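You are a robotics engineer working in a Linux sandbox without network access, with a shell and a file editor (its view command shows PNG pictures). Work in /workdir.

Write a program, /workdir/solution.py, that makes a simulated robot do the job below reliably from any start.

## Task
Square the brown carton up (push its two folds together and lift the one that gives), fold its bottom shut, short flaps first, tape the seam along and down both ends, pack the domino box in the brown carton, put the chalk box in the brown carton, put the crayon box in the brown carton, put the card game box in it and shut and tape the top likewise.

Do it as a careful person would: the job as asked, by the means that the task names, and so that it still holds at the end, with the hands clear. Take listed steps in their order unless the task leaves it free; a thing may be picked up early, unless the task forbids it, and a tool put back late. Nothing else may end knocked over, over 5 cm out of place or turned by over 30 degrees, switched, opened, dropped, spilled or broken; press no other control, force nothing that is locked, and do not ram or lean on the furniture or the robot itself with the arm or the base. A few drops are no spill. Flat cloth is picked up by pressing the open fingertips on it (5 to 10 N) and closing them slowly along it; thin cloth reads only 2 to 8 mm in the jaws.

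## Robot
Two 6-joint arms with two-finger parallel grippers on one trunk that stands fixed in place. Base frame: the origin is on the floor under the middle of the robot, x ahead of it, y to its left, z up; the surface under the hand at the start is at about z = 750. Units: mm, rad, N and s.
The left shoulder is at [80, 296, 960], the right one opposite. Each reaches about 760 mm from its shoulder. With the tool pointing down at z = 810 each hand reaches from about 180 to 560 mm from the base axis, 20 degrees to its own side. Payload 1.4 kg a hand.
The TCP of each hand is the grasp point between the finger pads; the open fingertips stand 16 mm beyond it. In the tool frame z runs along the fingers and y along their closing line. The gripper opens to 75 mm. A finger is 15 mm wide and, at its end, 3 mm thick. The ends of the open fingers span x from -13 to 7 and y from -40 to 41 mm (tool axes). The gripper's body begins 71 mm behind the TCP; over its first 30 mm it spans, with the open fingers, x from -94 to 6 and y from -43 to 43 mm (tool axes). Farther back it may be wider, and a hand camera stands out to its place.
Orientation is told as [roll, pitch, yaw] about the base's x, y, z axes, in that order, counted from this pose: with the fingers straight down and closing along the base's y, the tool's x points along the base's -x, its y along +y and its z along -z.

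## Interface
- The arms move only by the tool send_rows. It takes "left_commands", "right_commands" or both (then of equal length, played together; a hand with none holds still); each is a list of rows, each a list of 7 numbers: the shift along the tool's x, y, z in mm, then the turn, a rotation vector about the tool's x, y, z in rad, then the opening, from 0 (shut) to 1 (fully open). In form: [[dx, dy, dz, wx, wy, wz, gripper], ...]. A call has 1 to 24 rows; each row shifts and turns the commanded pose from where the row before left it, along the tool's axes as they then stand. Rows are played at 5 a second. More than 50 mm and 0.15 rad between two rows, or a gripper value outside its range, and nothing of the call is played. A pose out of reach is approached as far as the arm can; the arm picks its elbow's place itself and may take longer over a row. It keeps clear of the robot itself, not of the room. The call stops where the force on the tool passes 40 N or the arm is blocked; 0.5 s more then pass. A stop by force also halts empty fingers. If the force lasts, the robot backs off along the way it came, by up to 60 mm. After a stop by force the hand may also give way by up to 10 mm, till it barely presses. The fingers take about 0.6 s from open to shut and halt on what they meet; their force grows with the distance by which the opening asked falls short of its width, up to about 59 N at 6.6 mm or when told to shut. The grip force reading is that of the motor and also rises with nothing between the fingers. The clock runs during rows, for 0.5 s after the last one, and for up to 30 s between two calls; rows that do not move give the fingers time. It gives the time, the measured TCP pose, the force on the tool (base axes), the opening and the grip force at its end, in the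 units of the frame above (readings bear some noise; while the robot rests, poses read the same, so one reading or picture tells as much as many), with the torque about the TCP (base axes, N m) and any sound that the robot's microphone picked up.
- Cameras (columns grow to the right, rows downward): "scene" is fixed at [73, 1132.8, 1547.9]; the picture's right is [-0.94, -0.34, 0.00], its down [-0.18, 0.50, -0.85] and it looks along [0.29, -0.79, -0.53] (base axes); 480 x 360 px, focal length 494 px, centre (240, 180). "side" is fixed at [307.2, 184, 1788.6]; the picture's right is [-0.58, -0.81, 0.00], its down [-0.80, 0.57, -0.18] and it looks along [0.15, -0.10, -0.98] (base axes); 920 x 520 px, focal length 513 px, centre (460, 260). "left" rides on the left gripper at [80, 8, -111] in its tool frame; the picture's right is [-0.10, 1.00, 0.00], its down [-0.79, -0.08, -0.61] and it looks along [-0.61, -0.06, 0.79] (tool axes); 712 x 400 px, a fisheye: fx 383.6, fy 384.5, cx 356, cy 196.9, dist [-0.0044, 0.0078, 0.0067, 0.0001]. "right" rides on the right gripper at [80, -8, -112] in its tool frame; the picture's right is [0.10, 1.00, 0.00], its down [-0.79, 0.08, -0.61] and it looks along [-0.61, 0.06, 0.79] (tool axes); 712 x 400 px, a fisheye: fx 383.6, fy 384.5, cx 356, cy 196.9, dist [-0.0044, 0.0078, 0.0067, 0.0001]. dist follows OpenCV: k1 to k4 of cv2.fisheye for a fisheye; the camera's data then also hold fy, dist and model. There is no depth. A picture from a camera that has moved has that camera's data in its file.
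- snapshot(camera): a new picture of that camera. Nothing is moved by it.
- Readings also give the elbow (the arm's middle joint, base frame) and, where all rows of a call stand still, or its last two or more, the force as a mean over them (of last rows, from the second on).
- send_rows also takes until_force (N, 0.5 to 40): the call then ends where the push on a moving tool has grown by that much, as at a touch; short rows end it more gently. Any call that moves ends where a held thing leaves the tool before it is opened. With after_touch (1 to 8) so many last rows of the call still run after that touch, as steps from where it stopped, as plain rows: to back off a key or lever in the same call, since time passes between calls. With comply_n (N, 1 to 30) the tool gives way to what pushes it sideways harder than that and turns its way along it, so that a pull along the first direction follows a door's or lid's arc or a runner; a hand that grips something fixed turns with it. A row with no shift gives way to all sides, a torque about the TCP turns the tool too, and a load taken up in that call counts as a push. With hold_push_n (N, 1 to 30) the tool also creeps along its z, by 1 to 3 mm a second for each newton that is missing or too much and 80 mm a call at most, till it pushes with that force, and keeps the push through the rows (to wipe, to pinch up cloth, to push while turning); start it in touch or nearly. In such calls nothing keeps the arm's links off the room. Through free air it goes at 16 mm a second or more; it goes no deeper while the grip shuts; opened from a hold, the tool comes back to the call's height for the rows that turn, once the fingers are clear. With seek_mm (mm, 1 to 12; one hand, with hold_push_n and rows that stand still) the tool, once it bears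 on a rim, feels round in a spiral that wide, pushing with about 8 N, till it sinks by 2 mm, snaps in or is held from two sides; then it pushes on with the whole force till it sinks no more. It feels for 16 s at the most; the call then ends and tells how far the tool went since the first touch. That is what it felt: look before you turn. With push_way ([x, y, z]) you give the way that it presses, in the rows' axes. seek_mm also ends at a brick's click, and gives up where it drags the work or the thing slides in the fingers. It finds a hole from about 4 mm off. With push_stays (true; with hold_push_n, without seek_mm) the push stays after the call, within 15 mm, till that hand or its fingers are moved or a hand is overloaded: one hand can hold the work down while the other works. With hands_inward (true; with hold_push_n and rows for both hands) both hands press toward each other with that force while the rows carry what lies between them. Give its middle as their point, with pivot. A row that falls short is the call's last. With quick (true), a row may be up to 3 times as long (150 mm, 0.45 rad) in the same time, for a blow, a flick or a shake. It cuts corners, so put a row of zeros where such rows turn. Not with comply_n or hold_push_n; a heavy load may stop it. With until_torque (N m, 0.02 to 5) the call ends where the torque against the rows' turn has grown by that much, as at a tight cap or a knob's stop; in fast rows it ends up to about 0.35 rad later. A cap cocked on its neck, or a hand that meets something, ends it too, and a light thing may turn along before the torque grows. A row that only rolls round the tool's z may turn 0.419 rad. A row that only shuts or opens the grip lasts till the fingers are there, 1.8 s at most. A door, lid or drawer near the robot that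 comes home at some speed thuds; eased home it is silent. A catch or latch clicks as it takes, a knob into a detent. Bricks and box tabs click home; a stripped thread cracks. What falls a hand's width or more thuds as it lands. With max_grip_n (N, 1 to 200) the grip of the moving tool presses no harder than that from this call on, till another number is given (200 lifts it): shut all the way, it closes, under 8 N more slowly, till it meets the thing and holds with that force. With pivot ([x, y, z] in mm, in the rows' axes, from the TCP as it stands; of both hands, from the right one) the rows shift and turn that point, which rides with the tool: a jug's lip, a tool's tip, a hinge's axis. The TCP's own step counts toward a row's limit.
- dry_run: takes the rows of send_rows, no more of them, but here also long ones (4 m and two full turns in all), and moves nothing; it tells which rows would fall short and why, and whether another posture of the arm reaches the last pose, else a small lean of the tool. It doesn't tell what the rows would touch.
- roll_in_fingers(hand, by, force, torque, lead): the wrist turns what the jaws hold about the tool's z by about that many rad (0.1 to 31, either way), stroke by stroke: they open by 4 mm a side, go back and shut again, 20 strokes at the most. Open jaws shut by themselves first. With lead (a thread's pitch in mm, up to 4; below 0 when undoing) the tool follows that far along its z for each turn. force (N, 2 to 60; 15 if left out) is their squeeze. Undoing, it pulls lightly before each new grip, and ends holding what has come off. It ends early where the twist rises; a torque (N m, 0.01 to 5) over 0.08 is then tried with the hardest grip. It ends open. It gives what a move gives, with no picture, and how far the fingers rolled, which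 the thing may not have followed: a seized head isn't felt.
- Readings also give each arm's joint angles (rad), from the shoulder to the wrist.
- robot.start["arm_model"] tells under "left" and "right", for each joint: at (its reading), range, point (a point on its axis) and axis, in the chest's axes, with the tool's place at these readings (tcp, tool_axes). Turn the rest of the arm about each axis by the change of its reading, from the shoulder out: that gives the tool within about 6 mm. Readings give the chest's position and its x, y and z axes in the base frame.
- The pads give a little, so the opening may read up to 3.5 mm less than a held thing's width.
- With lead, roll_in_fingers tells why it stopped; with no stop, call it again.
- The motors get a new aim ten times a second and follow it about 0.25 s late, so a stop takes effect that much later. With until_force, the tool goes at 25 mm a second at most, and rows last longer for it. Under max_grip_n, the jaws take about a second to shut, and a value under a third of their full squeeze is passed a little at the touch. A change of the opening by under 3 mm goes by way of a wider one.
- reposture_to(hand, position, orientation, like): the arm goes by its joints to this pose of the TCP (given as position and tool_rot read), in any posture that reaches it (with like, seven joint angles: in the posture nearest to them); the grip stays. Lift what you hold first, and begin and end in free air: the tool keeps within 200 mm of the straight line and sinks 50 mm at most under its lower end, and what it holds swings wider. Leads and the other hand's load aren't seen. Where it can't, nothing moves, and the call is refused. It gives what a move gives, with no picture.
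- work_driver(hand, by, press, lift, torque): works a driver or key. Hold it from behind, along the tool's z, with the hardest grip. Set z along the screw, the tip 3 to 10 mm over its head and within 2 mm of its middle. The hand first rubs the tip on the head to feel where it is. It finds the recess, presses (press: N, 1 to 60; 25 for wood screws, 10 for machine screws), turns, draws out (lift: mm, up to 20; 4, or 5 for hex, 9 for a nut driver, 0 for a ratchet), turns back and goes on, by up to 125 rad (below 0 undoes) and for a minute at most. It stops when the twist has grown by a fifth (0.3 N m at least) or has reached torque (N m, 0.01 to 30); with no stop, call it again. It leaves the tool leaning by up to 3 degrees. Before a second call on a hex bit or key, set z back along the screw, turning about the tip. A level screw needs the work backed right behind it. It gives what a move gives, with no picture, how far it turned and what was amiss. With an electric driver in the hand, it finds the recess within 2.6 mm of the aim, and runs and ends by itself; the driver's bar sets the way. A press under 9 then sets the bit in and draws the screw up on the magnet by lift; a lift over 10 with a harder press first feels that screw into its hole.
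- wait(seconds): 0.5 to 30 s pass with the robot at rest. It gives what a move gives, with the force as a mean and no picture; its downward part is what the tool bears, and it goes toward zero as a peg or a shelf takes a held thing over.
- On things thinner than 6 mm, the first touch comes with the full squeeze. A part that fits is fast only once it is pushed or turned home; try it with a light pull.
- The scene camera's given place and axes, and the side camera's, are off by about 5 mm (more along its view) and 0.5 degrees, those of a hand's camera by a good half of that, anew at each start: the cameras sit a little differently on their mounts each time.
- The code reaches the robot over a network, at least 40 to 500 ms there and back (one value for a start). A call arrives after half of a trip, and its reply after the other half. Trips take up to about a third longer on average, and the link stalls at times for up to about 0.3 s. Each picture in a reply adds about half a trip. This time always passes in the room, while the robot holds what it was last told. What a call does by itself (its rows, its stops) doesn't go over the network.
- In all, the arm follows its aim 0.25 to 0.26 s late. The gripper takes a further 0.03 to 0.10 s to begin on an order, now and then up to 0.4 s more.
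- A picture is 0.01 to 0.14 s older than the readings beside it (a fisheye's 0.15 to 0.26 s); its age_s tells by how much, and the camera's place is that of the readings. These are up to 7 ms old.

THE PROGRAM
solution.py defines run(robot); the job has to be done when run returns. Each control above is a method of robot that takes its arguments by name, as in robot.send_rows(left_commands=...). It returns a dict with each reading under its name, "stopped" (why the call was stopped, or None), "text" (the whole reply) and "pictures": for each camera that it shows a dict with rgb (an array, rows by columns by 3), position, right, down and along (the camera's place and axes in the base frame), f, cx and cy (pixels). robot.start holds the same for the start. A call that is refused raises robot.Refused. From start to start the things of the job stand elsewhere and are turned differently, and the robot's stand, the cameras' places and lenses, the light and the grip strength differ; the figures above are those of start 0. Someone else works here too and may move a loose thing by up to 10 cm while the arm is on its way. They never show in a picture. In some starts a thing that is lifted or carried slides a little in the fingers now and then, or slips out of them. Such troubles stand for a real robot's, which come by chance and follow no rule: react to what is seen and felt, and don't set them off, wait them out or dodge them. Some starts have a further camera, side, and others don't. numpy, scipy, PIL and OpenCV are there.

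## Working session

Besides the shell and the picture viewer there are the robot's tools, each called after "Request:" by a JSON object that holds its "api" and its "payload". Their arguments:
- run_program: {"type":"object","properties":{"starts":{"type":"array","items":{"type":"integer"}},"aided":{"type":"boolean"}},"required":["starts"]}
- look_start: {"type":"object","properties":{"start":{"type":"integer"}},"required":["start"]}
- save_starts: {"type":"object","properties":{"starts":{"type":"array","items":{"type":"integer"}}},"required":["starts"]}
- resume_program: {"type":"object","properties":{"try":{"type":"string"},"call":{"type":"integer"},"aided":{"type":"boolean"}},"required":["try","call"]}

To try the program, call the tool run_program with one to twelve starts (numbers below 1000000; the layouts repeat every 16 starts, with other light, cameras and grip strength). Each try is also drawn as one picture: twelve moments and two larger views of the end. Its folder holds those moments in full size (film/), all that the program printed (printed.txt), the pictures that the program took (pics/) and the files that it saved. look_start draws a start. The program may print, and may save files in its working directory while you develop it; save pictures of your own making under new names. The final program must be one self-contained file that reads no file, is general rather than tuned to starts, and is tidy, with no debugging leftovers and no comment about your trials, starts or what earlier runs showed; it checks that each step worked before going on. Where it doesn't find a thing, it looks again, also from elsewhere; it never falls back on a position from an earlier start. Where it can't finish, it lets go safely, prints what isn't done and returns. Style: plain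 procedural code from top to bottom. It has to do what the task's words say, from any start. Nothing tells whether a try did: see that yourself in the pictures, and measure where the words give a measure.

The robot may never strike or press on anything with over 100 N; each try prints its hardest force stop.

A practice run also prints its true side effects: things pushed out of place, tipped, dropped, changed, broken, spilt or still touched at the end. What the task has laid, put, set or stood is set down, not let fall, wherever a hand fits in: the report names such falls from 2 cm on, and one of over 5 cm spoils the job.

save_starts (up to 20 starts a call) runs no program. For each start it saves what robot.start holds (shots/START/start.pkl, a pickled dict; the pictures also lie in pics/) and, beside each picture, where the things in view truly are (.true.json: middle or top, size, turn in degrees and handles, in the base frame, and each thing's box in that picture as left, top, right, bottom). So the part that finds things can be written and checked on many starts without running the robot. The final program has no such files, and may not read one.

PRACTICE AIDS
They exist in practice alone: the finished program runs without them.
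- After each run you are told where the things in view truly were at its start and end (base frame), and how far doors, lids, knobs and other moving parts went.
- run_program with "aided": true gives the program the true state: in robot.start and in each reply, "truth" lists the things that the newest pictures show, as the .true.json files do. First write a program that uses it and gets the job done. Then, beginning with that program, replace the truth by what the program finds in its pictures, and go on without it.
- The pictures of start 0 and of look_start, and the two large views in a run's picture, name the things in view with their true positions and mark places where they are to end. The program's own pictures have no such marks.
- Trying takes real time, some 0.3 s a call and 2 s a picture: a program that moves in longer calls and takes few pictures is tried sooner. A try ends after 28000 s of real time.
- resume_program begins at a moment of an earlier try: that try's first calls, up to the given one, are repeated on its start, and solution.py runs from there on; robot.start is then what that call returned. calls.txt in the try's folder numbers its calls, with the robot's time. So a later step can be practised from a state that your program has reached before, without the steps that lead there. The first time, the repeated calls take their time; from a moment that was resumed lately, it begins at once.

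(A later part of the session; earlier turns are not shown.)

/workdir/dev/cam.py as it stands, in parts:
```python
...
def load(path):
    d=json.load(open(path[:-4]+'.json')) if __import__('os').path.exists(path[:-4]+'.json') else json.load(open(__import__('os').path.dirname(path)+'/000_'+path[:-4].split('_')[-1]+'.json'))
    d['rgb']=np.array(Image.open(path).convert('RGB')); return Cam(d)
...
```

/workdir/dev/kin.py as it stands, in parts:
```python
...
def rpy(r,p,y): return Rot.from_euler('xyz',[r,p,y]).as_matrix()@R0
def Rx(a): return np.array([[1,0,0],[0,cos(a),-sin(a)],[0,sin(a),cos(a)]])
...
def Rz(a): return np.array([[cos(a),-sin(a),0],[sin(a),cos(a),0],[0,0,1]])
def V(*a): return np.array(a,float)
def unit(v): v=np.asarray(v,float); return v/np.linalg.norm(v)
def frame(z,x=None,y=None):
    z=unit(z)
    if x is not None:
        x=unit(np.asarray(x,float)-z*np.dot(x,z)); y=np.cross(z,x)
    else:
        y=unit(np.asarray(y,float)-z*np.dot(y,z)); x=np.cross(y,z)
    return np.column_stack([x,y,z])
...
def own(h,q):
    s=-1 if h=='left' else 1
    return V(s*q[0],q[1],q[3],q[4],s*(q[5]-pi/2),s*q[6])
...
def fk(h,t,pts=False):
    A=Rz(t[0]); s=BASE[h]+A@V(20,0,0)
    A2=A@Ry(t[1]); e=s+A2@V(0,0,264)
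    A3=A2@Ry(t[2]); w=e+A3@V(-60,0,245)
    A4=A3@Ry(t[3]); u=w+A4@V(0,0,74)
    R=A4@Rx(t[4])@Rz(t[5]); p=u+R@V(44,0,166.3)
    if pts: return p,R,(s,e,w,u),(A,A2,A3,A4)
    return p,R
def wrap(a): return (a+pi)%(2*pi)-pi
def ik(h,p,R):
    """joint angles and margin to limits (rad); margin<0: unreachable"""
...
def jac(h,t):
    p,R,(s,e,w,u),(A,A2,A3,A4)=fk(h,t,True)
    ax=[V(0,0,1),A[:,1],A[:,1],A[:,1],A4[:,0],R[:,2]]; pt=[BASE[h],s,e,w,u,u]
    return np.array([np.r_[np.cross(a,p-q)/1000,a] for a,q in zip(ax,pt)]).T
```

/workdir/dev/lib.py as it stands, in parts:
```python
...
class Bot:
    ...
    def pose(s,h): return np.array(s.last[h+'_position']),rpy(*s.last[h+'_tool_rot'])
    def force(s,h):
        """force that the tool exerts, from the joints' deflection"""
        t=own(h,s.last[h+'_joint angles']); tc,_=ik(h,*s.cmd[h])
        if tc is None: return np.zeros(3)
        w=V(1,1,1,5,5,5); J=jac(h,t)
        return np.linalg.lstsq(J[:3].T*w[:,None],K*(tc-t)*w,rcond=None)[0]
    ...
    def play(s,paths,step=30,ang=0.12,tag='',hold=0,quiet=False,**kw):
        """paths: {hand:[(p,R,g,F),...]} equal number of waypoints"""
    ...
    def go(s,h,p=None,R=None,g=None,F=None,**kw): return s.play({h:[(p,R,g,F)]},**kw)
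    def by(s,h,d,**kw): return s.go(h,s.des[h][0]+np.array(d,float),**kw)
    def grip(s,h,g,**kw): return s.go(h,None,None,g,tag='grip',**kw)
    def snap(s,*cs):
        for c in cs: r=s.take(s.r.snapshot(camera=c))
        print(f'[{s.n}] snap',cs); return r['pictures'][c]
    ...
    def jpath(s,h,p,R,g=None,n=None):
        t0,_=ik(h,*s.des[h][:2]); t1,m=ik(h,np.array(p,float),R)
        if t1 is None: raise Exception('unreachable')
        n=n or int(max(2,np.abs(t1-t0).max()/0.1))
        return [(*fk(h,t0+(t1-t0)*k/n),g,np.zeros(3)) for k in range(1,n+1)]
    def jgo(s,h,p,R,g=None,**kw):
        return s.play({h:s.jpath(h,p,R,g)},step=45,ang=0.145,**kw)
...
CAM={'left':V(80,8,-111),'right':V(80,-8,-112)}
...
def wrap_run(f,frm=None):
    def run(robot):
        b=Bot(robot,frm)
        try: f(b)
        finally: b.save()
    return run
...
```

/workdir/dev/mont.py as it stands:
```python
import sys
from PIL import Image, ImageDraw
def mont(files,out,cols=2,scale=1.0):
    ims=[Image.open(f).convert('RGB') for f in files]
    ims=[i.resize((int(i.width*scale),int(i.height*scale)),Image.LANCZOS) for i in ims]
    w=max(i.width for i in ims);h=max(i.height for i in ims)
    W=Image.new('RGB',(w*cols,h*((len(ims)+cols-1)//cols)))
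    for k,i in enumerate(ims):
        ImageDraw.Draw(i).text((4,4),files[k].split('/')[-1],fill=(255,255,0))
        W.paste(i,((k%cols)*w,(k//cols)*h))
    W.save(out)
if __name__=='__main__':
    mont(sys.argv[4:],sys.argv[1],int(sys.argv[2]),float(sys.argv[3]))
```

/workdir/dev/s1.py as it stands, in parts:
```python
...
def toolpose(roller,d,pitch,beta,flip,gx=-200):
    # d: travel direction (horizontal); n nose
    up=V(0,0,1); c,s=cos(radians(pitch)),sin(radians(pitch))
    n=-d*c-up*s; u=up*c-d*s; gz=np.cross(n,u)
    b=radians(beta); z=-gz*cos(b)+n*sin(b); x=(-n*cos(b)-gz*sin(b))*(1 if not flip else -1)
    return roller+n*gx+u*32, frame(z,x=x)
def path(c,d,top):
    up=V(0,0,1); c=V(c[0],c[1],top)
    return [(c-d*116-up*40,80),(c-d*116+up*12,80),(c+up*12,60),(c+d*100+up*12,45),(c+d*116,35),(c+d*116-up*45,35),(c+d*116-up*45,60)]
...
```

```bash
cd /workdir/dev; cat > s2.py <<'E'
from s1 import *
def grasp(hub,psi,beta,flip,gx=-200):
    R=Rz(radians(psi)); n,u,gz=R.T; roller=hub-R@V(-110,57.5,0)
    b=radians(beta); z=-gz*cos(b)+n*sin(b); x=(-n*cos(b)-gz*sin(b))*(1 if not flip else -1)
    return roller+n*gx+u*32, frame(z,x=x)
if __name__=='__main__':
  for bd in ((480,96),(390,-90),(490,10),(440,10),(390,110),(490,60),(390,-40)):
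    hub=V(bd[0]+40,bd[1]-352.5,786)
    print(bd,[min([p for p in range(0,180,2) if ik('right',*grasp(hub,p,beta,1))[1]>0.1]+[999]) for beta in(0,15,30,45)],[round(float(min(ik('right',*grasp(hub,p,0,0))[1] for p in(0,30,60))),2)])
  for beta in (0,15,30):
    for cx,cy in((400,0),(450,0),(450,-80),(450,80),(500,0)):
        print(beta,cx,cy,[round(float(min(ik('right',*toolpose(r,V(cos(radians(az)),sin(radians(az)),0),p,beta,1))[1] for top in(930,860) for r,p in path((cx,cy),V(cos(radians(az)),sin(radians(az)),0),top))),2) for az in(90,120,135,150,165,180)])
E
python3 s2.py
```

```text
(480, 96) [58, 52, 50, 50] [0.6]
(390, -90) [28, 22, 18, 18] [0.53]
(490, 10) [48, 42, 40, 40] [0.53]
(440, 10) [44, 40, 36, 36] [0.7]
(390, 110) [56, 50, 46, 44] [0.85]
(490, 60) [54, 48, 46, 46] [0.56]
(390, -40) [34, 28, 24, 22] [0.64]
0 400 0 [-1.23, 0.52, 0.38, 0.2, 0.05, -0.14]
0 450 0 [-1.36, 0.62, 0.39, 0.2, 0.06, -0.05]
0 450 -80 [0.37, 0.41, 0.22, 0.07, -0.1, -0.24]
0 450 80 [-2.02, 0.51, 0.6, 0.37, 0.19, 0.07]
0 500 0 [-1.52, 0.66, 0.42, 0.23, 0.09, -1.03]
15 400 0 [-2.14, 0.39, 0.55, 0.65, 0.3, -0.02]
15 450 0 [-2.08, 0.48, 0.66, 0.62, 0.3, -1.14]
15 450 -80 [-1.37, 0.51, 0.69, 0.36, 0.02, -1.2]
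15 450 80 [-2.91, -1.2, 0.65, 0.76, 0.34, -1.25]
15 500 0 [-2.14, 0.56, 0.77, 0.61, -1.05, -1.49]
30 400 0 [-3.18, -1.29, 0.41, 0.55, 0.4, -1.18]
30 450 0 [-3.23, -1.24, 0.49, 0.43, -1.13, -1.49]
30 450 -80 [-2.39, 0.38, 0.51, 0.55, -1.07, -1.46]
30 450 80 [-4.16, -1.89, -1.04, -0.08, -1.28, -1.64]
30 500 0 [-3.29, -1.24, 0.4, -1.11, -1.44, -1.85]
```

```bash
cd /workdir; cat >> dev/lib.py <<'E'
UP=V(0,0,1)
def az(a): return V(cos(radians(a)),sin(radians(a)),0)
def grip_in_gun(beta,flip,gx=-195,gzo=-3):
    b=radians(beta); z=V(sin(b),0,-cos(b)); x=V(-cos(b),0,-sin(b))*(-1 if flip else 1)
    return V(gx,32,gzo),frame(z,x=x)
def gun_axes(d,pitch):
    c,s=cos(radians(pitch)),sin(radians(pitch)); n=-d*c-UP*s; u=UP*c-d*s
    return np.column_stack([n,u,np.cross(n,u)])
def tool_of(roller,G,grip): return roller+G@grip[0],G@grip[1]
def gun_of(p,R,grip): G=R@grip[1].T; return p-G@grip[0],G
HUB=V(-110,57.5,0)
def look(h,at,frm,up=None):
    """tool pose that puts the hand camera at frm looking at at"""
    al=unit(V(-0.61,-0.06 if h=='left' else 0.06,0.79)); dn=V(-0.79,-0.08 if h=='left' else 0.08,-0.61)
    A=frame(al,y=dn); best=None
    for k in range(0,360,10):
        B=frame(np.array(at)-np.array(frm),y=V(0.01,0.02,-1))@Rz(radians(k))@Rx(radians(-12))
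        R=B@A.T; p=np.array(frm)-R@CAM[h]; m=ik(h,p,R)[1]
        if best is None or m>best[0]: best=(m,p,R)
    return best[1:]
def wrench(b,h):
    t=own(h,b.last[h+'_joint angles']); tc,_=ik(h,*b.cmd[h])
    return np.linalg.solve(jac(h,t).T,K*(tc-t))
def gunstate(b,grip=None):
    T=b.T(); g=T.get('red tape gun')
    print('     gun',{k:v for k,v in g.items() if k not in('name','box')} if g else None,'W',wrench(b,'right'),'f',b.last['right_finger_force'],flush=True)
E
cat > solution.py <<'E'
import sys; sys.path.insert(0,'/workdir/dev')
from lib import *
def main(b):
    roller=V(539,-450,786); hub=roller+HUB
    g0=grip_in_gun(0,0); g1=grip_in_gun(15,1)
    at=lambda psi,g,dz=0: tool_of(hub-Rz(radians(psi))@HUB+UP*dz,Rz(radians(psi)),g)
    b.jgo('right',*at(0,g0,90),g=0.7,hold=1)
    b.snap('side'); gunstate(b)
    b.go('right',*at(0,g0,0),step=20,hold=2); b.grip('right',0,hold=1); gunstate(b)
    b.go('right',*at(0,g0,30),step=10,hold=3); gunstate(b)
    b.play({'right':[at(p,g0,30) for p in(15,30,45)]},step=15,hold=2); gunstate(b)
    b.snap('scene')
    b.go('right',*at(45,g0,0),step=8,hold=2); b.grip('right',0.7,hold=1); b.by('right',(0,0,90)); gunstate(b)
    b.jgo('right',*at(45,g1,90),hold=1)
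    b.snap('right','side'); gunstate(b)
run=wrap_run(main)
E
```

```text
(no output)
```

Request:
{"api": "run_program", "payload": {"starts": [14], "aided": true}}

```text
start 14: the program ran to its end; ended at 22 s after 14 calls; force stops 0; side effects: none; picture: runs/012_start14/film.png
truly, at the start (base frame, mm): domino box middle [502.0, 206.0, 777.0], turned 116.0 degrees; brown carton inside top [345.0, 30.0, 832.0], turned -90.0 degrees; chalk box middle [300.0, -275.0, 774.0], turned 2.0 degrees; crayon box middle [313.0, 296.0, 773.0], turned -127.0 degrees; card game box middle [499.0, -278.0, 771.0], turned -105.0 degrees; brown carton back bottom flap middle [304.0, -110.0, 770.0], turned to 0.0 degrees (shut 90.0, open 0.0); brown carton left bottom flap middle [308.0, 60.0, 767.0], turned to 0.0 degrees (shut 90.0, open 0.0); brown carton back wall middle [390.0, -110.0, 770.0], turned to 178.0 degrees (shut 90.0, open 0.0); brown carton left wall middle [390.0, 60.0, 767.0], turned to 2.0 degrees (shut 90.0, open 0.0); brown carton front bottom flap middle [304.0, 30.0, 761.0], turned to 0.0 degrees (shut 90.0, open 0.0); black work board middle [390.0, -40.0, 754.0], turned -90.0 degrees; brown carton back top flap middle [476.0, -110.0, 770.0], turned to 0.0 degrees (shut 90.0, open 0.0); brown carton left top flap middle [472.0, 60.0, 767.0], turned to 0.0 degrees (shut 90.0, open 0.0); brown carton front top flap middle [476.0, 30.0, 761.0], turned to 0.0 degrees (shut 90.0, open 0.0); base tier left door middle [368.0, 434.0, 871.0], turned to 0.0 degrees (shut 0.0, open 150.0); red tape gun middle [398.0, -400.0, 788.0], turned 0.0 degrees
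truly, at the end (base frame, mm): domino box middle [502.0, 206.0, 777.0], turned 116.0 degrees; brown carton inside top [345.0, 30.0, 832.0], turned -90.0 degrees; chalk box middle [300.0, -275.0, 774.0], turned 2.0 degrees; crayon box middle [313.0, 296.0, 773.0], turned -127.0 degrees; card game box middle [499.0, -278.0, 771.0], turned -105.0 degrees; red tape gun middle [411.0, -410.0, 788.0], turned 49.0 degrees; brown carton left bottom flap middle [308.0, 60.0, 767.0], turned to 0.0 degrees (shut 90.0, open 0.0); brown carton left wall middle [390.0, 60.0, 767.0], turned to 2.0 degrees (shut 90.0, open 0.0); brown carton front bottom flap middle [304.0, 30.0, 761.0], turned to 0.0 degrees (shut 90.0, open 0.0); brown carton left top flap middle [472.0, 60.0, 767.0], turned to 0.0 degrees (shut 90.0, open 0.0); brown carton front top flap middle [476.0, 30.0, 761.0], turned to 0.0 degrees (shut 90.0, open 0.0); black work board middle [390.0, -40.0, 754.0], turned -90.0 degrees; sponge middle [510.0, -720.0, 766.0]; brown carton back bottom flap middle [304.0, -110.0, 770.0], turned to 0.0 degrees (shut 90.0, open 0.0); base tier left door middle [368.0, 434.0, 871.0], turned to 0.0 degrees (shut 0.0, open 150.0); brown carton back wall middle [390.0, -110.0, 770.0], turned to 178.0 degrees (shut 90.0, open 0.0)
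truly, parts that move: brown carton back bottom flap turns from 90 (shut) to 0 (open) degrees: 0 at the start, 0 to 0 on the way, 0 at the end; brown carton left bottom flap turns from 90 (shut) to 0 (open) degrees: 0 at the start, 0 to 0 on the way, 0 at the end; brown carton back wall turns from 90 (shut) to 0 (open) degrees: 178 at the start, 178 to 178 on the way, 178 at the end; brown carton left wall turns from 90 (shut) to 0 (open) degrees: 2 at the start, 2 to 2 on the way, 2 at the end; brown carton front bottom flap turns from 90 (shut) to 0 (open) degrees: 0 at the start, 0 to 0 on the way, 0 at the end; brown carton back top flap turns from 90 (shut) to 0 (open) degrees: 0 at the start, 0 to 0 on the way, 0 at the end; brown carton left top flap turns from 90 (shut) to 0 (open) degrees: 0 at the start, 0 to 0 on the way, 0 at the end; brown carton front top flap turns from 90 (shut) to 0 (open) degrees: 0 at the start, 0 to 0 on the way, 0 at the end
[1 t=2.4]  r p=(344,-421,874) d=(-0,-3,1) dr=(-0,-0,-0) F=(0.1,0.4,-0.6) w=53.1 
[2] snap ('side',)
     gun {'centre': [398.0, -400.0, 788.0], 'size': [307.0, 125.0, 58.0], 'yaw': 0.0, 'tilt': 0, 'foot_top_z': [759.0, 817.0], 'handles': [[305.0, -417.0, 788.0]]} W [-0.1   1.47 -0.81 -0.22 -0.05  0.05] f 0.0
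[3 t=4.5]  r p=(341,-420,788) d=(-3,-2,5) dr=(-0,0,-0) F=(0.4,0.2,-3.1) w=53.1 
[4 t=5.7] grip r p=(340,-419,788) d=(-4,-1,5) dr=(-0,1,-1) F=(0.5,-0.0,-3.1) w=22.0 
     gun {'centre': [400.0, -397.0, 788.0], 'size': [307.0, 125.0, 58.0], 'yaw': 2.0, 'tilt': 0, 'foot_top_z': [759.0, 817.0], 'handles': [[307.0, -418.0, 788.0]]} W [ 0.14  1.23 -3.12 -0.25 -0.11  0.09] f 52.3
[5 t=7.5]  r p=(333,-416,804) d=(-11,2,-9) dr=(0,3,-1) F=(1.6,0.3,5.7) w=21.7 
     gun {'centre': [393.0, -393.0, 801.0], 'size': [307.0, 125.0, 58.0], 'yaw': 3.0, 'tilt': 3, 'foot_top_z': [765.0, 837.0], 'handles': [[300.0, -415.0, 805.0]]} W [-0.42  0.07  5.87  0.04 -0.49  0.08] f 52.3
[6 t=10.2]  r p=(382,-472,806) d=(-5,-1,-7) dr=(-1,1,-0) F=(0.6,1.5,3.3) w=21.7 
     gun {'centre': [412.0, -410.0, 805.0], 'size': [307.0, 125.0, 58.0], 'yaw': 49.0, 'tilt': 2, 'foot_top_z': [773.0, 836.0], 'handles': [[363.0, -492.0, 805.0]]} W [ 0.09  0.43  3.59  0.22 -0.11  0.04] f 51.4
[7] snap ('scene',)
[8 t=12.1]  r p=(383,-472,789) d=(-4,-2,6) dr=(-0,1,-0) F=(0.8,-0.3,-3.2) w=21.7 
[9 t=13.7] grip r p=(386,-473,789) d=(-1,-2,6) dr=(-1,0,-0) F=(0.4,-0.0,-2.8) w=52.6 
[10 t=14.9]  r p=(385,-472,871) d=(-2,-1,-2) dr=(-1,0,0) F=(0.3,0.8,1.1) w=52.6 
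     gun {'centre': [411.0, -410.0, 788.0], 'size': [307.0, 125.0, 58.0], 'yaw': 49.0, 'tilt': 0, 'foot_top_z': [759.0, 817.0], 'handles': [[363.0, -492.0, 788.0]]} W [ 3.51 -1.78  2.11  0.62  0.78 -0.15] f 0.0
[11 t=20.3]  r p=(379,-452,870) d=(-1,1,-1) dr=(-0,0,1) F=(0.2,-0.1,0.5) w=52.6 
[12 t=21.9]  r p=(387,-470,872) d=(0,1,-1) dr=(-0,0,1) F=(-0.0,-0.1,0.5) w=52.6 
[14] snap ('right', 'side')
     gun {'centre': [411.0, -410.0, 788.0], 'size': [307.0, 125.0, 58.0], 'yaw': 49.0, 'tilt': 0, 'foot_top_z': [759.0, 817.0], 'handles': [[363.0, -492.0, 788.0]]} W [-2.19  0.82 -0.28 -0.18 -0.53 -0.26] f 0.1
```

```bash
cd /workdir; cat > solution.py <<'E'
import sys; sys.path.insert(0,'/workdir/dev')
from lib import *
def main(b):
    G=Rz(radians(49)); roller=V(411,-410,786)+G@V(141,-50,0)
    g1=grip_in_gun(15,1)
    p,R=tool_of(roller,G,g1)
    b.go('right',p-R[:,2]*60,R,quiet=True); b.go('right',p-UP*3,R,step=15,hold=2); b.grip('right',0,hold=1); gunstate(b)
    b.by('right',(0,0,120),step=20,hold=1); gunstate(b)
    d=az(135); G=gun_axes(d,45); r0=V(440,-130,767)
    b.play({'right':b.jpath('right',*tool_of(r0+UP*90,G,g1),n=16),'left':b.jpath('left',*look('left',r0,(430,90,850)),n=16)},step=45,ang=0.145,hold=2)
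    b.snap('left','scene'); gunstate(b)
    print(gun_of(*b.pose('right'),g1)[0])
    for dz in (40,25,15,5,-5,-15):
        b.go('right',*tool_of(r0+UP*dz,G,g1),step=10,hold=2); gunstate(b); print(gun_of(*b.pose('right'),g1)[0])
    b.snap('left')
run=wrap_run(main,('012_start14',14))
E
sed -i "s/if k not in('name','box')/if k not in('name','box','size')/" dev/lib.py
```

```text
(no output)
```

Request:
{"api": "resume_program", "payload": {"try": "012_start14", "call": 14, "aided": true}}

```text
start 14: the program ran to its end; ended at 45 s after 15 calls; force stops 0; side effects: tape gun is still touched; picture: runs/013_start14/film.png
truly, at the start (base frame, mm): domino box middle [502.0, 206.0, 777.0], turned 116.0 degrees; brown carton inside top [345.0, 30.0, 832.0], turned -90.0 degrees; chalk box middle [300.0, -275.0, 774.0], turned 2.0 degrees; crayon box middle [313.0, 296.0, 773.0], turned -127.0 degrees; card game box middle [499.0, -278.0, 771.0], turned -105.0 degrees; brown carton back bottom flap middle [304.0, -110.0, 770.0], turned to 0.0 degrees (shut 90.0, open 0.0); brown carton left bottom flap middle [308.0, 60.0, 767.0], turned to 0.0 degrees (shut 90.0, open 0.0); brown carton back wall middle [390.0, -110.0, 770.0], turned to 178.0 degrees (shut 90.0, open 0.0); brown carton left wall middle [390.0, 60.0, 767.0], turned to 2.0 degrees (shut 90.0, open 0.0); brown carton front bottom flap middle [304.0, 30.0, 761.0], turned to 0.0 degrees (shut 90.0, open 0.0); black work board middle [390.0, -40.0, 754.0], turned -90.0 degrees; brown carton back top flap middle [476.0, -110.0, 770.0], turned to 0.0 degrees (shut 90.0, open 0.0); brown carton left top flap middle [472.0, 60.0, 767.0], turned to 0.0 degrees (shut 90.0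, open 0.0); brown carton front top flap middle [476.0, 30.0, 761.0], turned to 0.0 degrees (shut 90.0, open 0.0); base tier left door middle [368.0, 434.0, 871.0], turned to 0.0 degrees (shut 0.0, open 150.0); red tape gun middle [398.0, -400.0, 788.0], turned 0.0 degrees
truly, at the end (base frame, mm): domino box middle [502.0, 206.0, 777.0], turned 116.0 degrees; brown carton inside top [345.0, 27.0, 836.0], turned -90.0 degrees; chalk box middle [300.0, -275.0, 774.0], turned 2.0 degrees; crayon box middle [313.0, 296.0, 773.0], turned -127.0 degrees; card game box middle [497.0, -275.0, 771.0], turned -107.0 degrees; red tape gun middle [391.0, -107.0, 909.0], turned -66.0 degrees; black work board middle [390.0, -40.0, 754.0], turned -90.0 degrees; brown carton front top flap middle [476.0, 30.0, 764.0], turned to 0.0 degrees (shut 90.0, open 0.0); brown carton left top flap middle [472.0, 60.0, 772.0], turned to 0.0 degrees (shut 90.0, open 0.0); brown carton left wall middle [390.0, 60.0, 772.0], turned to 2.0 degrees (shut 90.0, open 0.0); brown carton back wall middle [390.0, -110.0, 768.0], turned to 178.0 degrees (shut 90.0, open 0.0); brown carton back top flap middle [476.0, -110.0, 768.0], turned to 0.0 degrees (shut 90.0, open 0.0); brown carton front bottom flap middle [304.0, 30.0, 764.0], turned to 0.0 degrees (shut 90.0, open 0.0); brown carton left bottom flap middle [308.0, 60.0, 772.0], turned to 0.0 degrees (shut 90.0, open 0.0); brown carton back bottom flap middle [304.0, -110.0, 768.0], turned to 0.0 degrees (shut 90.0, open 0.0); carton leaflet middle [708.0, 35.0, 883.0], turned -89.0 degrees
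truly, parts that move: brown carton back bottom flap turns from 90 (shut) to 0 (open) degrees: 0 at the start, 0 to 0 on the way, 0 at the end; brown carton left bottom flap turns from 90 (shut) to 0 (open) degrees: 0 at the start, 0 to 0 on the way, 0 at the end; brown carton back wall turns from 90 (shut) to 0 (open) degrees: 178 at the start, 178 to 178 on the way, 178 at the end; brown carton left wall turns from 90 (shut) to 0 (open) degrees: 2 at the start, 2 to 2 on the way, 2 at the end; brown carton front bottom flap turns from 90 (shut) to 0 (open) degrees: 0 at the start, 0 to 0 on the way, 0 at the end; brown carton back top flap turns from 90 (shut) to 0 (open) degrees: 0 at the start, 0 to 0 on the way, 0 at the end; brown carton left top flap turns from 90 (shut) to 0 (open) degrees: 0 at the start, 0 to 0 on the way, 0 at the end; brown carton front top flap turns from 90 (shut) to 0 (open) degrees: 0 at the start, 0 to 0 on the way, 0 at the end
) w=22.0 
     gun {'centre': [397.0, -410.0, 888.0], 'yaw': 53.0, 'tilt': 4, 'foot_top_z': [848.0, 927.0], 'handles': [[355.0, -495.0, 892.0]]} W [-2.6   2.64  4.51 -0.37 -0.6  -0.32] f 52.2
[19 t=33.7]  r p=(426,-134,951) d=(-1,3,-0) dr=(1,1,0) F=(-0.2,-0.9,0.6) w=22.0 | l p=(409,6,849) d=(0,1,3) dr=(-0,-0,1) F=(0.1,-0.7,-1.3) w=74.9 
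[20 t=36.3]  r p=(358,-72,968) d=(-3,-26,-50) dr=(-7,7,-5) F=(-6.8,1.8,8.0) w=22.0 | l p=(424,-46,831) d=(-3,-1,8) dr=(-1,1,-1) F=(2.6,-2.3,-4.1) w=74.9 
[22] snap ('left', 'scene')
     gun {'centre': [377.0, -125.0, 950.0], 'yaw': -76.0, 'tilt': 69, 'foot_top_z': [808.0, 1092.0], 'handles': [[348.0, -43.0, 989.0]]} W [-6.35 -2.42  8.95  0.18  0.02  0.82] f 52.1
[ 410.53 -181.75  811.55]
[23 t=38.5]  r p=(363,-67,951) d=(3,-21,-17) dr=(-2,3,-5) F=(0.2,4.1,1.1) w=21.9 
     gun {'centre': [383.0, -118.0, 931.0], 'yaw': -72.0, 'tilt': 75, 'foot_top_z': [784.0, 1078.0], 'handles': [[352.0, -39.0, 975.0]]} W [ 0.26  3.74  0.18 -0.12 -0.45  0.22] f 52.0
[ 427.39 -163.24  790.42]
[24 t=39.9]  r p=(364,-65,945) d=(4,-19,-8) dr=(-1,2,-5) F=(2.5,4.9,-0.4) w=21.9 
     gun {'centre': [385.0, -116.0, 925.0], 'yaw': -71.0, 'tilt': 77, 'foot_top_z': [777.0, 1073.0], 'handles': [[353.0, -38.0, 970.0]]} W [ 2.69  6.6  -5.73  0.13 -1.45 -0.08] f 52.3
[ 431.47 -158.05  783.43]
[25 t=41.1]  r p=(366,-64,940) d=(5,-17,-2) dr=(0,1,-5) F=(3.0,5.0,-1.2) w=21.9 
     gun {'centre': [387.0, -114.0, 920.0], 'yaw': -70.0, 'tilt': 78, 'foot_top_z': [772.0, 1069.0], 'handles': [[353.0, -37.0, 966.0]]} W [ 3.33  6.46 -6.68  0.15 -1.49 -0.05] f 51.9
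[ 435.1  -153.48  778.44]
[26 t=42.3]  r p=(367,-61,935) d=(6,-15,3) dr=(1,-0,-5) F=(2.6,4.7,-1.9) w=21.9 
     gun {'centre': [388.0, -111.0, 915.0], 'yaw': -69.0, 'tilt': 80, 'foot_top_z': [766.0, 1065.0], 'handles': [[354.0, -35.0, 961.0]]} W [ 2.92  5.18 -4.69 -0.04 -0.89  0.09] f 52.3
[ 438.92 -147.96  773.13]
[27 t=43.5]  r p=(367,-60,931) d=(6,-13,9) dr=(2,-1,-5) F=(3.9,5.3,-3.0) w=21.9 
     gun {'centre': [389.0, -109.0, 911.0], 'yaw': -67.0, 'tilt': 81, 'foot_top_z': [762.0, 1061.0], 'handles': [[354.0, -34.0, 958.0]]} W [ 4.39  5.77 -7.03  0.09 -1.17  0.1 ] f 51.9
[ 441.97 -143.95  768.96]
[28 t=44.6]  r p=(368,-58,929) d=(8,-12,16) dr=(3,-2,-5) F=(4.8,5.7,-4.2) w=21.9 
     gun {'centre': [391.0, -107.0, 909.0], 'yaw': -66.0, 'tilt': 83, 'foot_top_z': [761.0, 1058.0], 'handles': [[355.0, -33.0, 956.0]]} W [ 5.52  5.81 -8.91  0.28 -1.23  0.13] f 52.1
[ 448.03 -140.68  767.92]
[29] snap ('left',)
```

```bash
cd /workdir; ls runs/013_start14/pics; python3 dev/mont.py v/a.png 2 0.9 runs/013_start14/pics/0{2,3}*.png
```

```text
018_side.json
018_side.png
027_left.json
027_left.png
028_scene.json
028_scene.png
036_left.json
036_left.png
```

View /workdir/runs/013_start14/film.png

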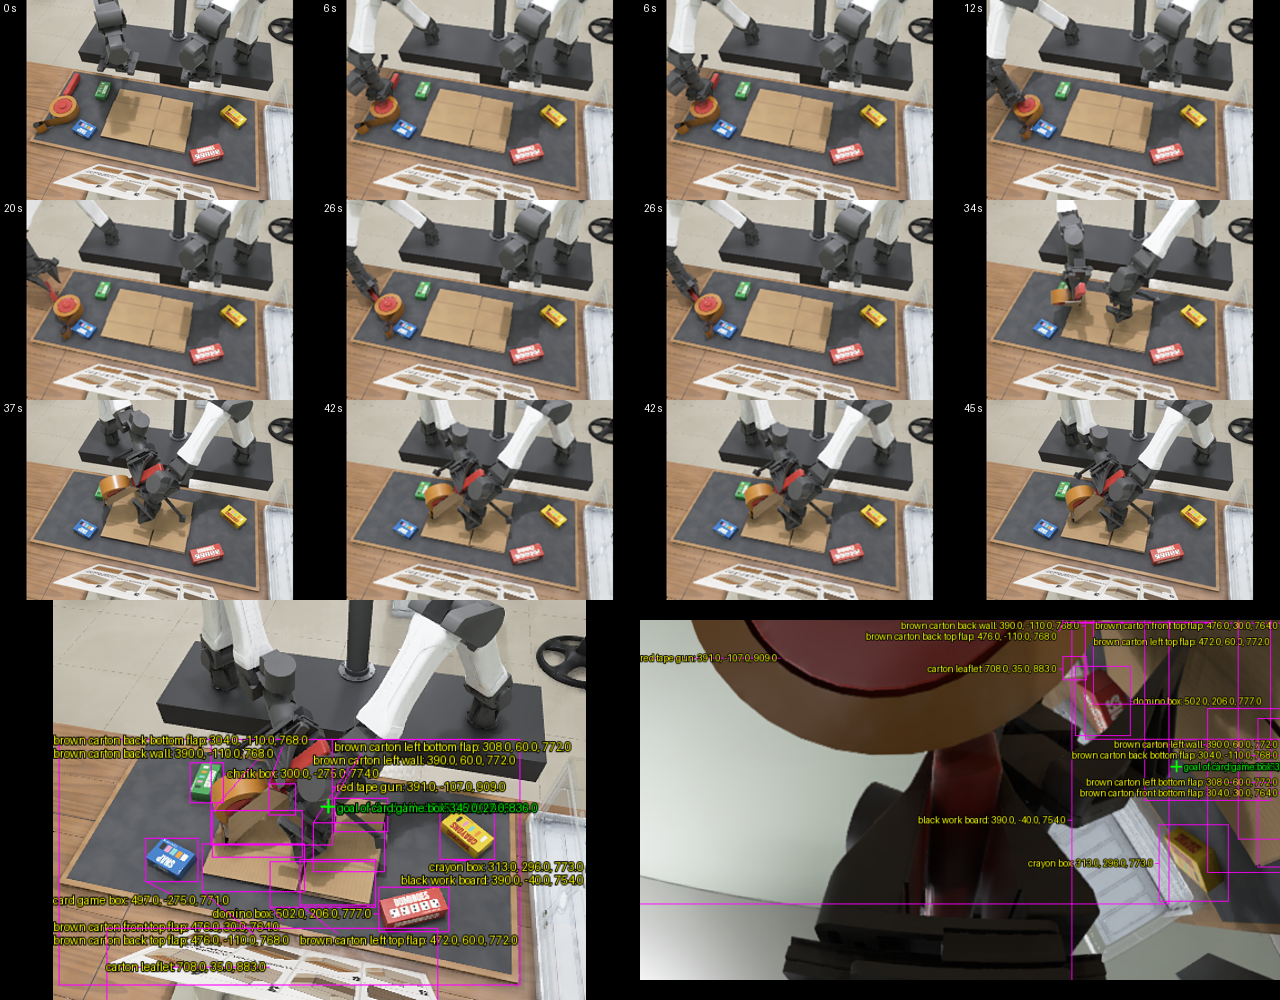

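```bash
cd /workdir; cat > solution.py <<'E'
import sys; sys.path.insert(0,'/workdir/dev')
from lib import *
def main(b):
    g1=grip_in_gun(15,1)
    d=az(135); G=gun_axes(d,45); r0=V(440,-140,767+12.5)
    b.play({'right':b.jpath('right',*tool_of(r0+UP*90,G,g1),n=16),'left':b.jpath('left',*look('left',r0+d*30,(540,100,900)),n=16)},step=45,ang=0.145,hold=2,quiet=True)
    def st(): gunstate(b); print('     roller',gun_of(*b.pose('right'),g1)[0], 'carton',b.T().get('brown carton inside',{}).get('top'))
    st()
    for dz in (30,10,-10,-30):
        b.go('right',*tool_of(r0+UP*dz,G,g1),step=10,hold=2,quiet=True); st()
    b.snap('left')
    for s in (30,60,90):
        b.go('right',*tool_of(r0-UP*30+d*s,G,g1),step=8,hold=2,quiet=True); st()
    b.snap('left','scene')
run=wrap_run(main,('013_start14',18))
E
cat runs/013_start14/calls.txt | sed -n 15,20p
python3 - <<'E'
s=open('/workdir/dev/lib.py').read()
s=s[:s.index('def gunstate')]+'''def gunstate(b,grip=None):
    g=b.T().get('red tape gun')
    print('    ',b.n,'gun',(g['centre'],g['yaw'],g['tilt'],g['foot_top_z']) if g else None,'F',b.force('right').round(1),'M',np.round(b.last['right_moment'],2),flush=True)
'''
open('/workdir/dev/lib.py','w').write(s)
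E
```

```text
15 23.1 s send_rows
16 25.1 s send_rows
17 26.3 s send_rows
18 28.2 s send_rows
19 33.7 s send_rows
20 36.3 s send_rows
```

Request:
{"api": "resume_program", "payload": {"try": "013_start14", "call": 18, "aided": true}}

```text
start 14: the program ran to its end; ended at 48 s after 12 calls; force stops 0; side effects: tape gun is still touched; picture: runs/014_start14/film.png
truly, at the start (base frame, mm): domino box middle [502.0, 206.0, 777.0], turned 116.0 degrees; brown carton inside top [345.0, 30.0, 832.0], turned -90.0 degrees; chalk box middle [300.0, -275.0, 774.0], turned 2.0 degrees; crayon box middle [313.0, 296.0, 773.0], turned -127.0 degrees; card game box middle [499.0, -278.0, 771.0], turned -105.0 degrees; brown carton back bottom flap middle [304.0, -110.0, 770.0], turned to 0.0 degrees (shut 90.0, open 0.0); brown carton left bottom flap middle [308.0, 60.0, 767.0], turned to 0.0 degrees (shut 90.0, open 0.0); brown carton back wall middle [390.0, -110.0, 770.0], turned to 178.0 degrees (shut 90.0, open 0.0); brown carton left wall middle [390.0, 60.0, 767.0], turned to 2.0 degrees (shut 90.0, open 0.0); brown carton front bottom flap middle [304.0, 30.0, 761.0], turned to 0.0 degrees (shut 90.0, open 0.0); black work board middle [390.0, -40.0, 754.0], turned -90.0 degrees; brown carton back top flap middle [476.0, -110.0, 770.0], turned to 0.0 degrees (shut 90.0, open 0.0); brown carton left top flap middle [472.0, 60.0, 767.0], turned to 0.0 degrees (shut 90.0, open 0.0); brown carton front top flap middle [476.0, 30.0, 761.0], turned to 0.0 degrees (shut 90.0, open 0.0); base tier left door middle [368.0, 434.0, 871.0], turned to 0.0 degrees (shut 0.0, open 150.0); red tape gun middle [398.0, -400.0, 788.0], turned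 0.0 degrees
truly, at the end (base frame, mm): brown carton middle [390.0, 30.0, 764.0], turned -90.0 degrees; domino box middle [502.0, 206.0, 777.0], turned 116.0 degrees; brown carton inside top [345.0, 27.0, 836.0], turned -90.0 degrees; chalk box middle [300.0, -275.0, 774.0], turned 2.0 degrees; crayon box middle [313.0, 296.0, 773.0], turned -127.0 degrees; card game box middle [497.0, -275.0, 771.0], turned -107.0 degrees; red tape gun middle [331.0, -48.0, 902.0], turned -58.0 degrees; brown carton front top flap middle [476.0, 30.0, 764.0], turned to 0.0 degrees (shut 90.0, open 0.0); brown carton left top flap middle [472.0, 60.0, 772.0], turned to 0.0 degrees (shut 90.0, open 0.0); black work board middle [390.0, -40.0, 754.0], turned -90.0 degrees; brown carton back top flap middle [476.0, -110.0, 768.0], turned to 0.0 degrees (shut 90.0, open 0.0); brown carton left wall middle [390.0, 60.0, 772.0], turned to 2.0 degrees (shut 90.0, open 0.0); brown carton front bottom flap middle [304.0, 30.0, 764.0], turned to 0.0 degrees (shut 90.0, open 0.0); brown carton left bottom flap middle [308.0, 60.0, 772.0], turned to 0.0 degrees (shut 90.0, open 0.0); brown carton back wall middle [390.0, -110.0, 768.0], turned to 178.0 degrees (shut 90.0, open 0.0); brown carton back bottom flap middle [304.0, -110.0, 768.0], turned to 0.0 degrees (shut 90.0, open 0.0)
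truly, parts that move: brown carton back bottom flap turns from 90 (shut) to 0 (open) degrees: 0 at the start, 0 to 0 on the way, 0 at the end; brown carton left bottom flap turns from 90 (shut) to 0 (open) degrees: 0 at the start, 0 to 0 on the way, 0 at the end; brown carton back wall turns from 90 (shut) to 0 (open) degrees: 178 at the start, 178 to 178 on the way, 178 at the end; brown carton left wall turns from 90 (shut) to 0 (open) degrees: 2 at the start, 2 to 2 on the way, 2 at the end; brown carton front bottom flap turns from 90 (shut) to 0 (open) degrees: 0 at the start, 0 to 0 on the way, 0 at the end; brown carton back top flap turns from 90 (shut) to 0 (open) degrees: 0 at the start, 0 to 0 on the way, 0 at the end; brown carton left top flap turns from 90 (shut) to 0 (open) degrees: 0 at the start, 0 to 0 on the way, 0 at the end; brown carton front top flap turns from 90 (shut) to 0 (open) degrees: 0 at the start, 0 to 0 on the way, 0 at the end
     20 gun ([379.0, -104.0, 974.0], -63.0, 75, [823.0, 1125.0]) F [-2. -2.  5.] M [ 0.27  0.13 -0.01]
     roller [ 416.74 -149.65  834.05] carton [345.0, 30.0, 832.0]
     21 gun ([376.0, -107.0, 917.0], -63.0, 76, [766.0, 1069.0]) F [ 1.7 -0.2  3.5] M [ 0.27  0.14 -0.03]
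     roller [ 414.77 -151.72  776.54] carton [345.0, 30.0, 832.0]
     22 gun ([381.0, -104.0, 911.0], -61.0, 78, [760.0, 1062.0]) F [2.4 0.4 1.7] M [0.1  0.05 0.02]
     roller [ 424.29 -147.    769.94] carton [345.0, 27.0, 836.0]
     23 gun ([388.0, -102.0, 909.0], -58.0, 81, [761.0, 1057.0]) F [1.  0.6 0. ] M [-0.17 -0.09  0.  ]
     roller [ 439.26 -143.02  769.58] carton [345.0, 27.0, 836.0]
     24 gun ([394.0, -102.0, 906.0], -56.0, 84, [761.0, 1052.0]) F [ 1.4  1.6 -2.2] M [-0.4  -0.24 -0.04]
     roller [ 451.93 -140.08  768.77] carton [345.0, 27.0, 836.0]
[25] snap ('left',)
     26 gun ([373.0, -87.0, 905.0], -57.0, 84, [762.0, 1047.0]) F [ 2.6  2.8 -2.9] M [-0.45 -0.32 -0.01]
     roller [ 430.7  -127.69  767.58] carton [345.0, 27.0, 836.0]
     27 gun ([353.0, -67.0, 903.0], -58.0, 83, [762.0, 1044.0]) F [ 1.9  2.9 -2.5] M [-0.55 -0.36 -0.06]
     roller [ 408.98 -111.65  766.72] carton [345.0, 27.0, 836.0]
     28 gun ([331.0, -48.0, 902.0], -58.0, 82, [763.0, 1042.0]) F [ 2.8  3.6 -2.8] M [-0.58 -0.39 -0.02]
     roller [386.44 -94.26 766.05] carton [345.0, 27.0, 836.0]
[30] snap ('left', 'scene')
```

```bash
cd /workdir; python3 dev/mont.py v/a.png 2 1.0 $(ls runs/014_start14/pics/*.png | tail -3)
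```

```text
(no output)
```

View /workdir/v/a.png

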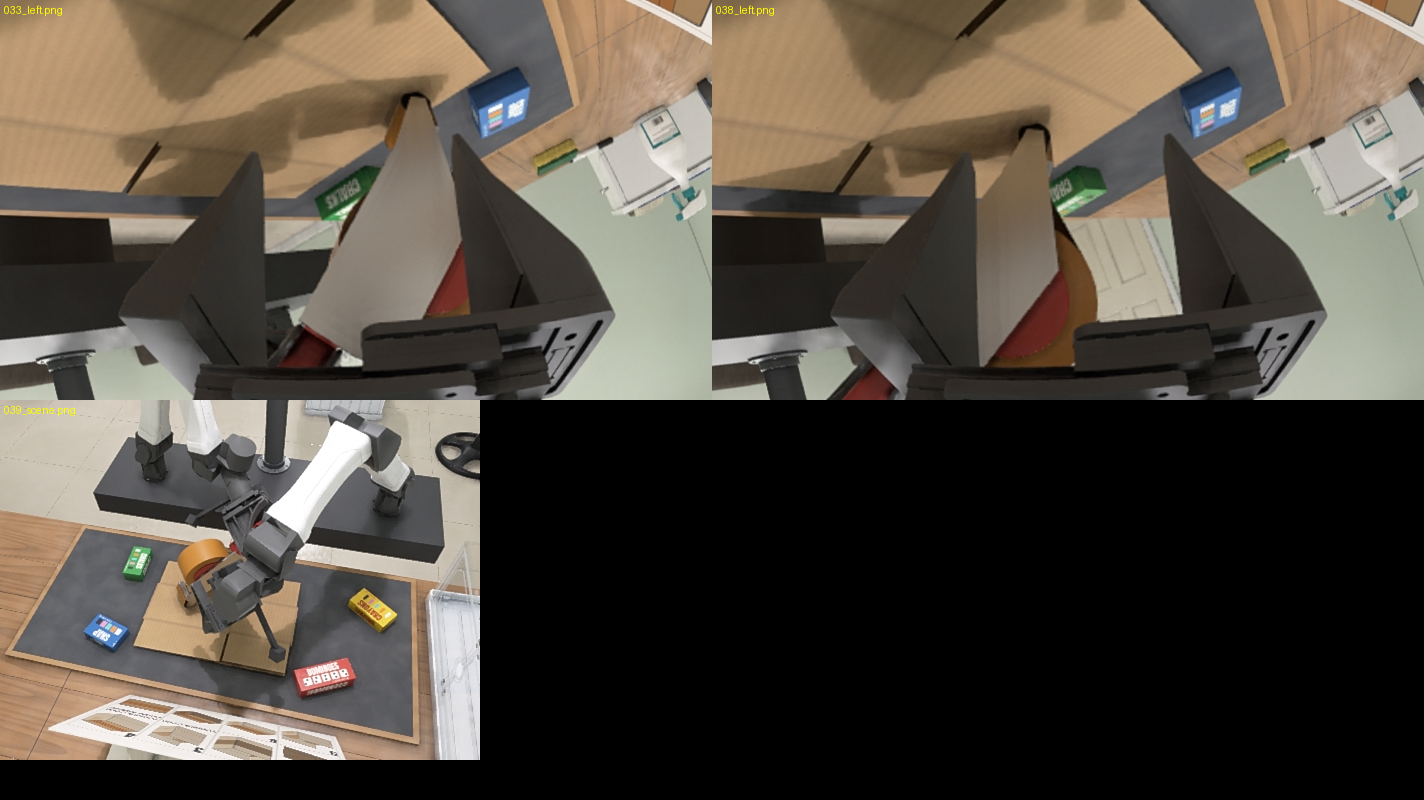

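```bash
cd /workdir; cat >> dev/lib.py <<'E'
from scipy.optimize import least_squares
def true_gun(g,G0):
    c=np.array(g['centre']); hd=np.array(g['handles'][0])
    def f(w):
        G=Rot.from_rotvec(w).as_matrix()@G0
        return np.r_[G@V(-93,-17,0)-(hd-c),1.6*(degrees(acos(np.clip(G[2,2],-1,1)))-g['tilt']),1.6*hypot(*G[:2,0])*degrees(wrap(atan2(G[1,0],G[0,0])-radians(g['yaw']))),0.01*w]
    G=Rot.from_rotvec(least_squares(f,np.zeros(3)).x).as_matrix()@G0
    return c+G@V(141,-50,-2),G
E
cd dev; python3 - <<'E'
from lib import *
L=pickle.load(open('../runs/014_start14/log.pkl','rb'))
g1=grip_in_gun(15,1)
for e in L:
    T={t['name']:t for t in e.get('truth',[])}
    if 'red tape gun' in T and e['n']>=14 and 'right_position' in e:
        p,R=np.array(e['right_position']),rpy(*e['right_tool_rot'])
        r,G=gun_of(p,R,g1); rt,Gt=true_gun(T['red tape gun'],G)
        rc,Gc=gun_of(*e['cmd']['right'],g1)
        print(e['n'],'meas-cmd',(r-rc).round(0),np.degrees(Rot.from_matrix(Gc.T@G).as_rotvec()).round(1),'true-meas',(rt-r).round(0),'rot in gun axes',np.degrees(Rot.from_matrix(G.T@Gt).as_rotvec()).round(1),'tcp in gun',(Gt.T@(p-rt)).round(0), 'q',own('right',e['right_joint angles']).round(2))
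E
```

```text
14 meas-cmd [-1.  2. -2.] [-0.   0.4  0.5] true-meas [ -6.  17. -88.] rot in gun axes [-0.  -0.4  3.6] tcp in gun [-202.   29.   86.] q [-0.71  0.4   1.84  0.88 -0.25  1.64]
15 meas-cmd [ 2. -1.  3.] [-0.3  0.1 -0.3] true-meas [  8.  13. -61.] rot in gun axes [ 0.3 -0.1  0.4] tcp in gun [-210.   31.   58.] q [-0.74  0.46  1.88  0.79 -0.26  1.56]
16 meas-cmd [ 1. -2.  3.] [-0.5  0.1 -0.1] true-meas [-1.  3.  0.] rot in gun axes [ 0.5 -0.1  0.3] tcp in gun [-196.   30.   -3.] q [-0.7   0.6   1.96  0.57 -0.26  1.59]
17 meas-cmd [ 5. -6.  4.] [-1.1 -0.1 -0.6] true-meas [-13.  15.  -1.] rot in gun axes [1.1 0.1 3.7] tcp in gun [-196.   25.   -3.] q [-0.7   0.6   1.96  0.56 -0.26  1.6 ]
18 meas-cmd [ -6.  -6. -24.] [ 1.1  2.9 -0.1] true-meas [-14.  15.  -2.] rot in gun axes [1.4 0.2 4.2] tcp in gun [-196.   26.   -2.] q [-0.7   0.4   1.78  0.98 -0.21  1.59]
19 meas-cmd [-8.  4. -5.] [-1.  -0.8 -1. ] true-meas [-22. -26.  15.] rot in gun axes [ -0.4 -10.5   4.3] tcp in gun [-194.   30.   -1.] q [ 0.48 -0.15  2.38 -0.1   0.12 -0.15]
20 meas-cmd [-23. -10. -35.] [-4.8 -3.9 -2.1] true-meas [-15. -31.  13.] rot in gun axes [ -2.6 -10.2   4.8] tcp in gun [-196.   35.   -1.] q [ 0.87 -0.31  2.59 -0.4   0.25 -0.71]
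21 meas-cmd [-25. -12. -33.] [-4.5 -3.7 -2.2] true-meas [-16. -30.  13.] rot in gun axes [ -1.2 -10.4   4.5] tcp in gun [-196.   34.   -1.] q [ 0.87 -0.13  2.74 -0.74  0.25 -0.71]
22 meas-cmd [-16.  -7. -20.] [-2.9 -2.2 -1.5] true-meas [-15. -30.  13.] rot in gun axes [ -2.2 -10.    4.9] tcp in gun [-195.   34.   -1.] q [ 0.87 -0.04  2.77 -0.9   0.25 -0.72]
23 meas-cmd [-1. -3.  0.] [-0.6 -0.3  0.4] true-meas [-16. -31.  13.] rot in gun axes [ -2.2 -10.    5. ] tcp in gun [-195.   34.   -1.] q [ 0.87  0.06  2.79 -1.08  0.27 -0.76]
24 meas-cmd [12. -0. 19.] [1.7 1.4 2.2] true-meas [-16. -33.  13.] rot in gun axes [ -2.  -10.3   5.4] tcp in gun [-196.   32.   -1.] q [ 0.87  0.18  2.81 -1.27  0.28 -0.79]
26 meas-cmd [12. -9. 18.] [1.4 0.6 3.2] true-meas [-15. -34.  15.] rot in gun axes [ -1.1 -10.4   5.9] tcp in gun [-196.   31.   -1.] q [ 0.99  0.19  2.8  -1.25  0.41 -0.79]
27 meas-cmd [ 11. -14.  17.] [ 0.7 -0.2  4.1] true-meas [-13. -33.  16.] rot in gun axes [ -1.5 -10.2   5.7] tcp in gun [-196.   31.    0.] q [ 1.11  0.21  2.76 -1.21  0.53 -0.78]
28 meas-cmd [ 10. -18.  17.] [ 0.4 -0.8  4.5] true-meas [-14. -33.  16.] rot in gun axes [ -2.  -10.1   5.6] tcp in gun [-197.   31.   -0.] q [ 1.22  0.23  2.72 -1.16  0.64 -0.75]
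```

```bash
cd /workdir/dev; python3 - <<'E'
from lib import *
L=pickle.load(open('../runs/014_start14/log.pkl','rb'))
g1=grip_in_gun(15,1)
e=[x for x in L if x['n']==18][-1]
t0,_=ik('right',*e['des']['right'][:2])
d=az(135); G=gun_axes(d,45); r0=V(440,-140,767+12.5)
t1,_=ik('right',*tool_of(r0+UP*90,G,g1))
for k in np.linspace(0,1,9):
    r,G=gun_of(*fk('right',t0+(t1-t0)*k),g1); print(r.round(0),G[:,0].round(2),G[:,2].round(2))
for e in L:
    if e['n'] in(18,19,20): print(e['text'][:900] if e['n']==19 else '')
E
cd ..; python3 dev/mont.py v/a.png 1 1.3 $(ls runs/012_start14/pics/*right.png | tail -1)
```

```text
[ 541. -336.  903.] [ 0.66  0.75 -0.  ] [ 0. -0.  1.]
[ 490. -226.  888.] [ 0.25  0.96 -0.12] [-0.19  0.17  0.97]
[ 423. -162.  854.] [-0.16  0.93 -0.32] [-0.42  0.23  0.88]
[ 366. -142.  814.] [-0.45  0.7  -0.55] [-0.64  0.18  0.75]
[ 338. -151.  781.] [-0.55  0.35 -0.76] [-0.8   0.04  0.59]
[ 345. -169.  765.] [-0.43 -0.02 -0.9 ] [-0.89 -0.16  0.43]
[ 375. -176.  774.] [-0.16 -0.3  -0.94] [-0.89 -0.36  0.27]
[ 413. -166.  810.] [ 0.18 -0.46 -0.87] [-0.82 -0.55  0.13]
[ 440. -140.  870.] [ 0.5  -0.5  -0.71] [-0.71 -0.71  0.  ]

clock: 33.6
left_position: [426.1, 41.7, 888.3]
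left_tool_rot: [-0.094, -0.518, -1.63]
left_wrist_force: [-0.5, 0.6, 0.8]
left_moment: [-0.01, 0.01, 0.0]
left_gripper_width: 74.9
left_finger_force: 0.1
left_joint angles: [0.511, 0.656, 0.0, 1.321, 1.016, 1.065, -1.107]
left_elbow: [220.0, 212.5, 1170.0]
right_position: [419.5, -142.8, 957.0]
right_tool_rot: [-0.347, -0.984, 0.752]
right_wrist_force: [0.4, 0.5, 0.9]
right_moment: [-0.03, 0.38, -0.02]
right_gripper_width: 22.0
right_finger_force: 51.9
right_joint angles: [0.478, -0.15, 0.0, 2.377, -0.105, 1.688, -0.15]
right_elbow: [40.6, -309.3, 1221.3]
left joints allow a turn about the tool's z of: [0.873, -3.316]
right joints allow a turn about the tool's z of: [2.269, -1.92]
chest position: [0.2, 0.0, 960.1]
chest axes: [[1.0, 0.0, 0.0], [0.0, 1.0, 0.0], [0.0, 0.0, 1.0]]
```

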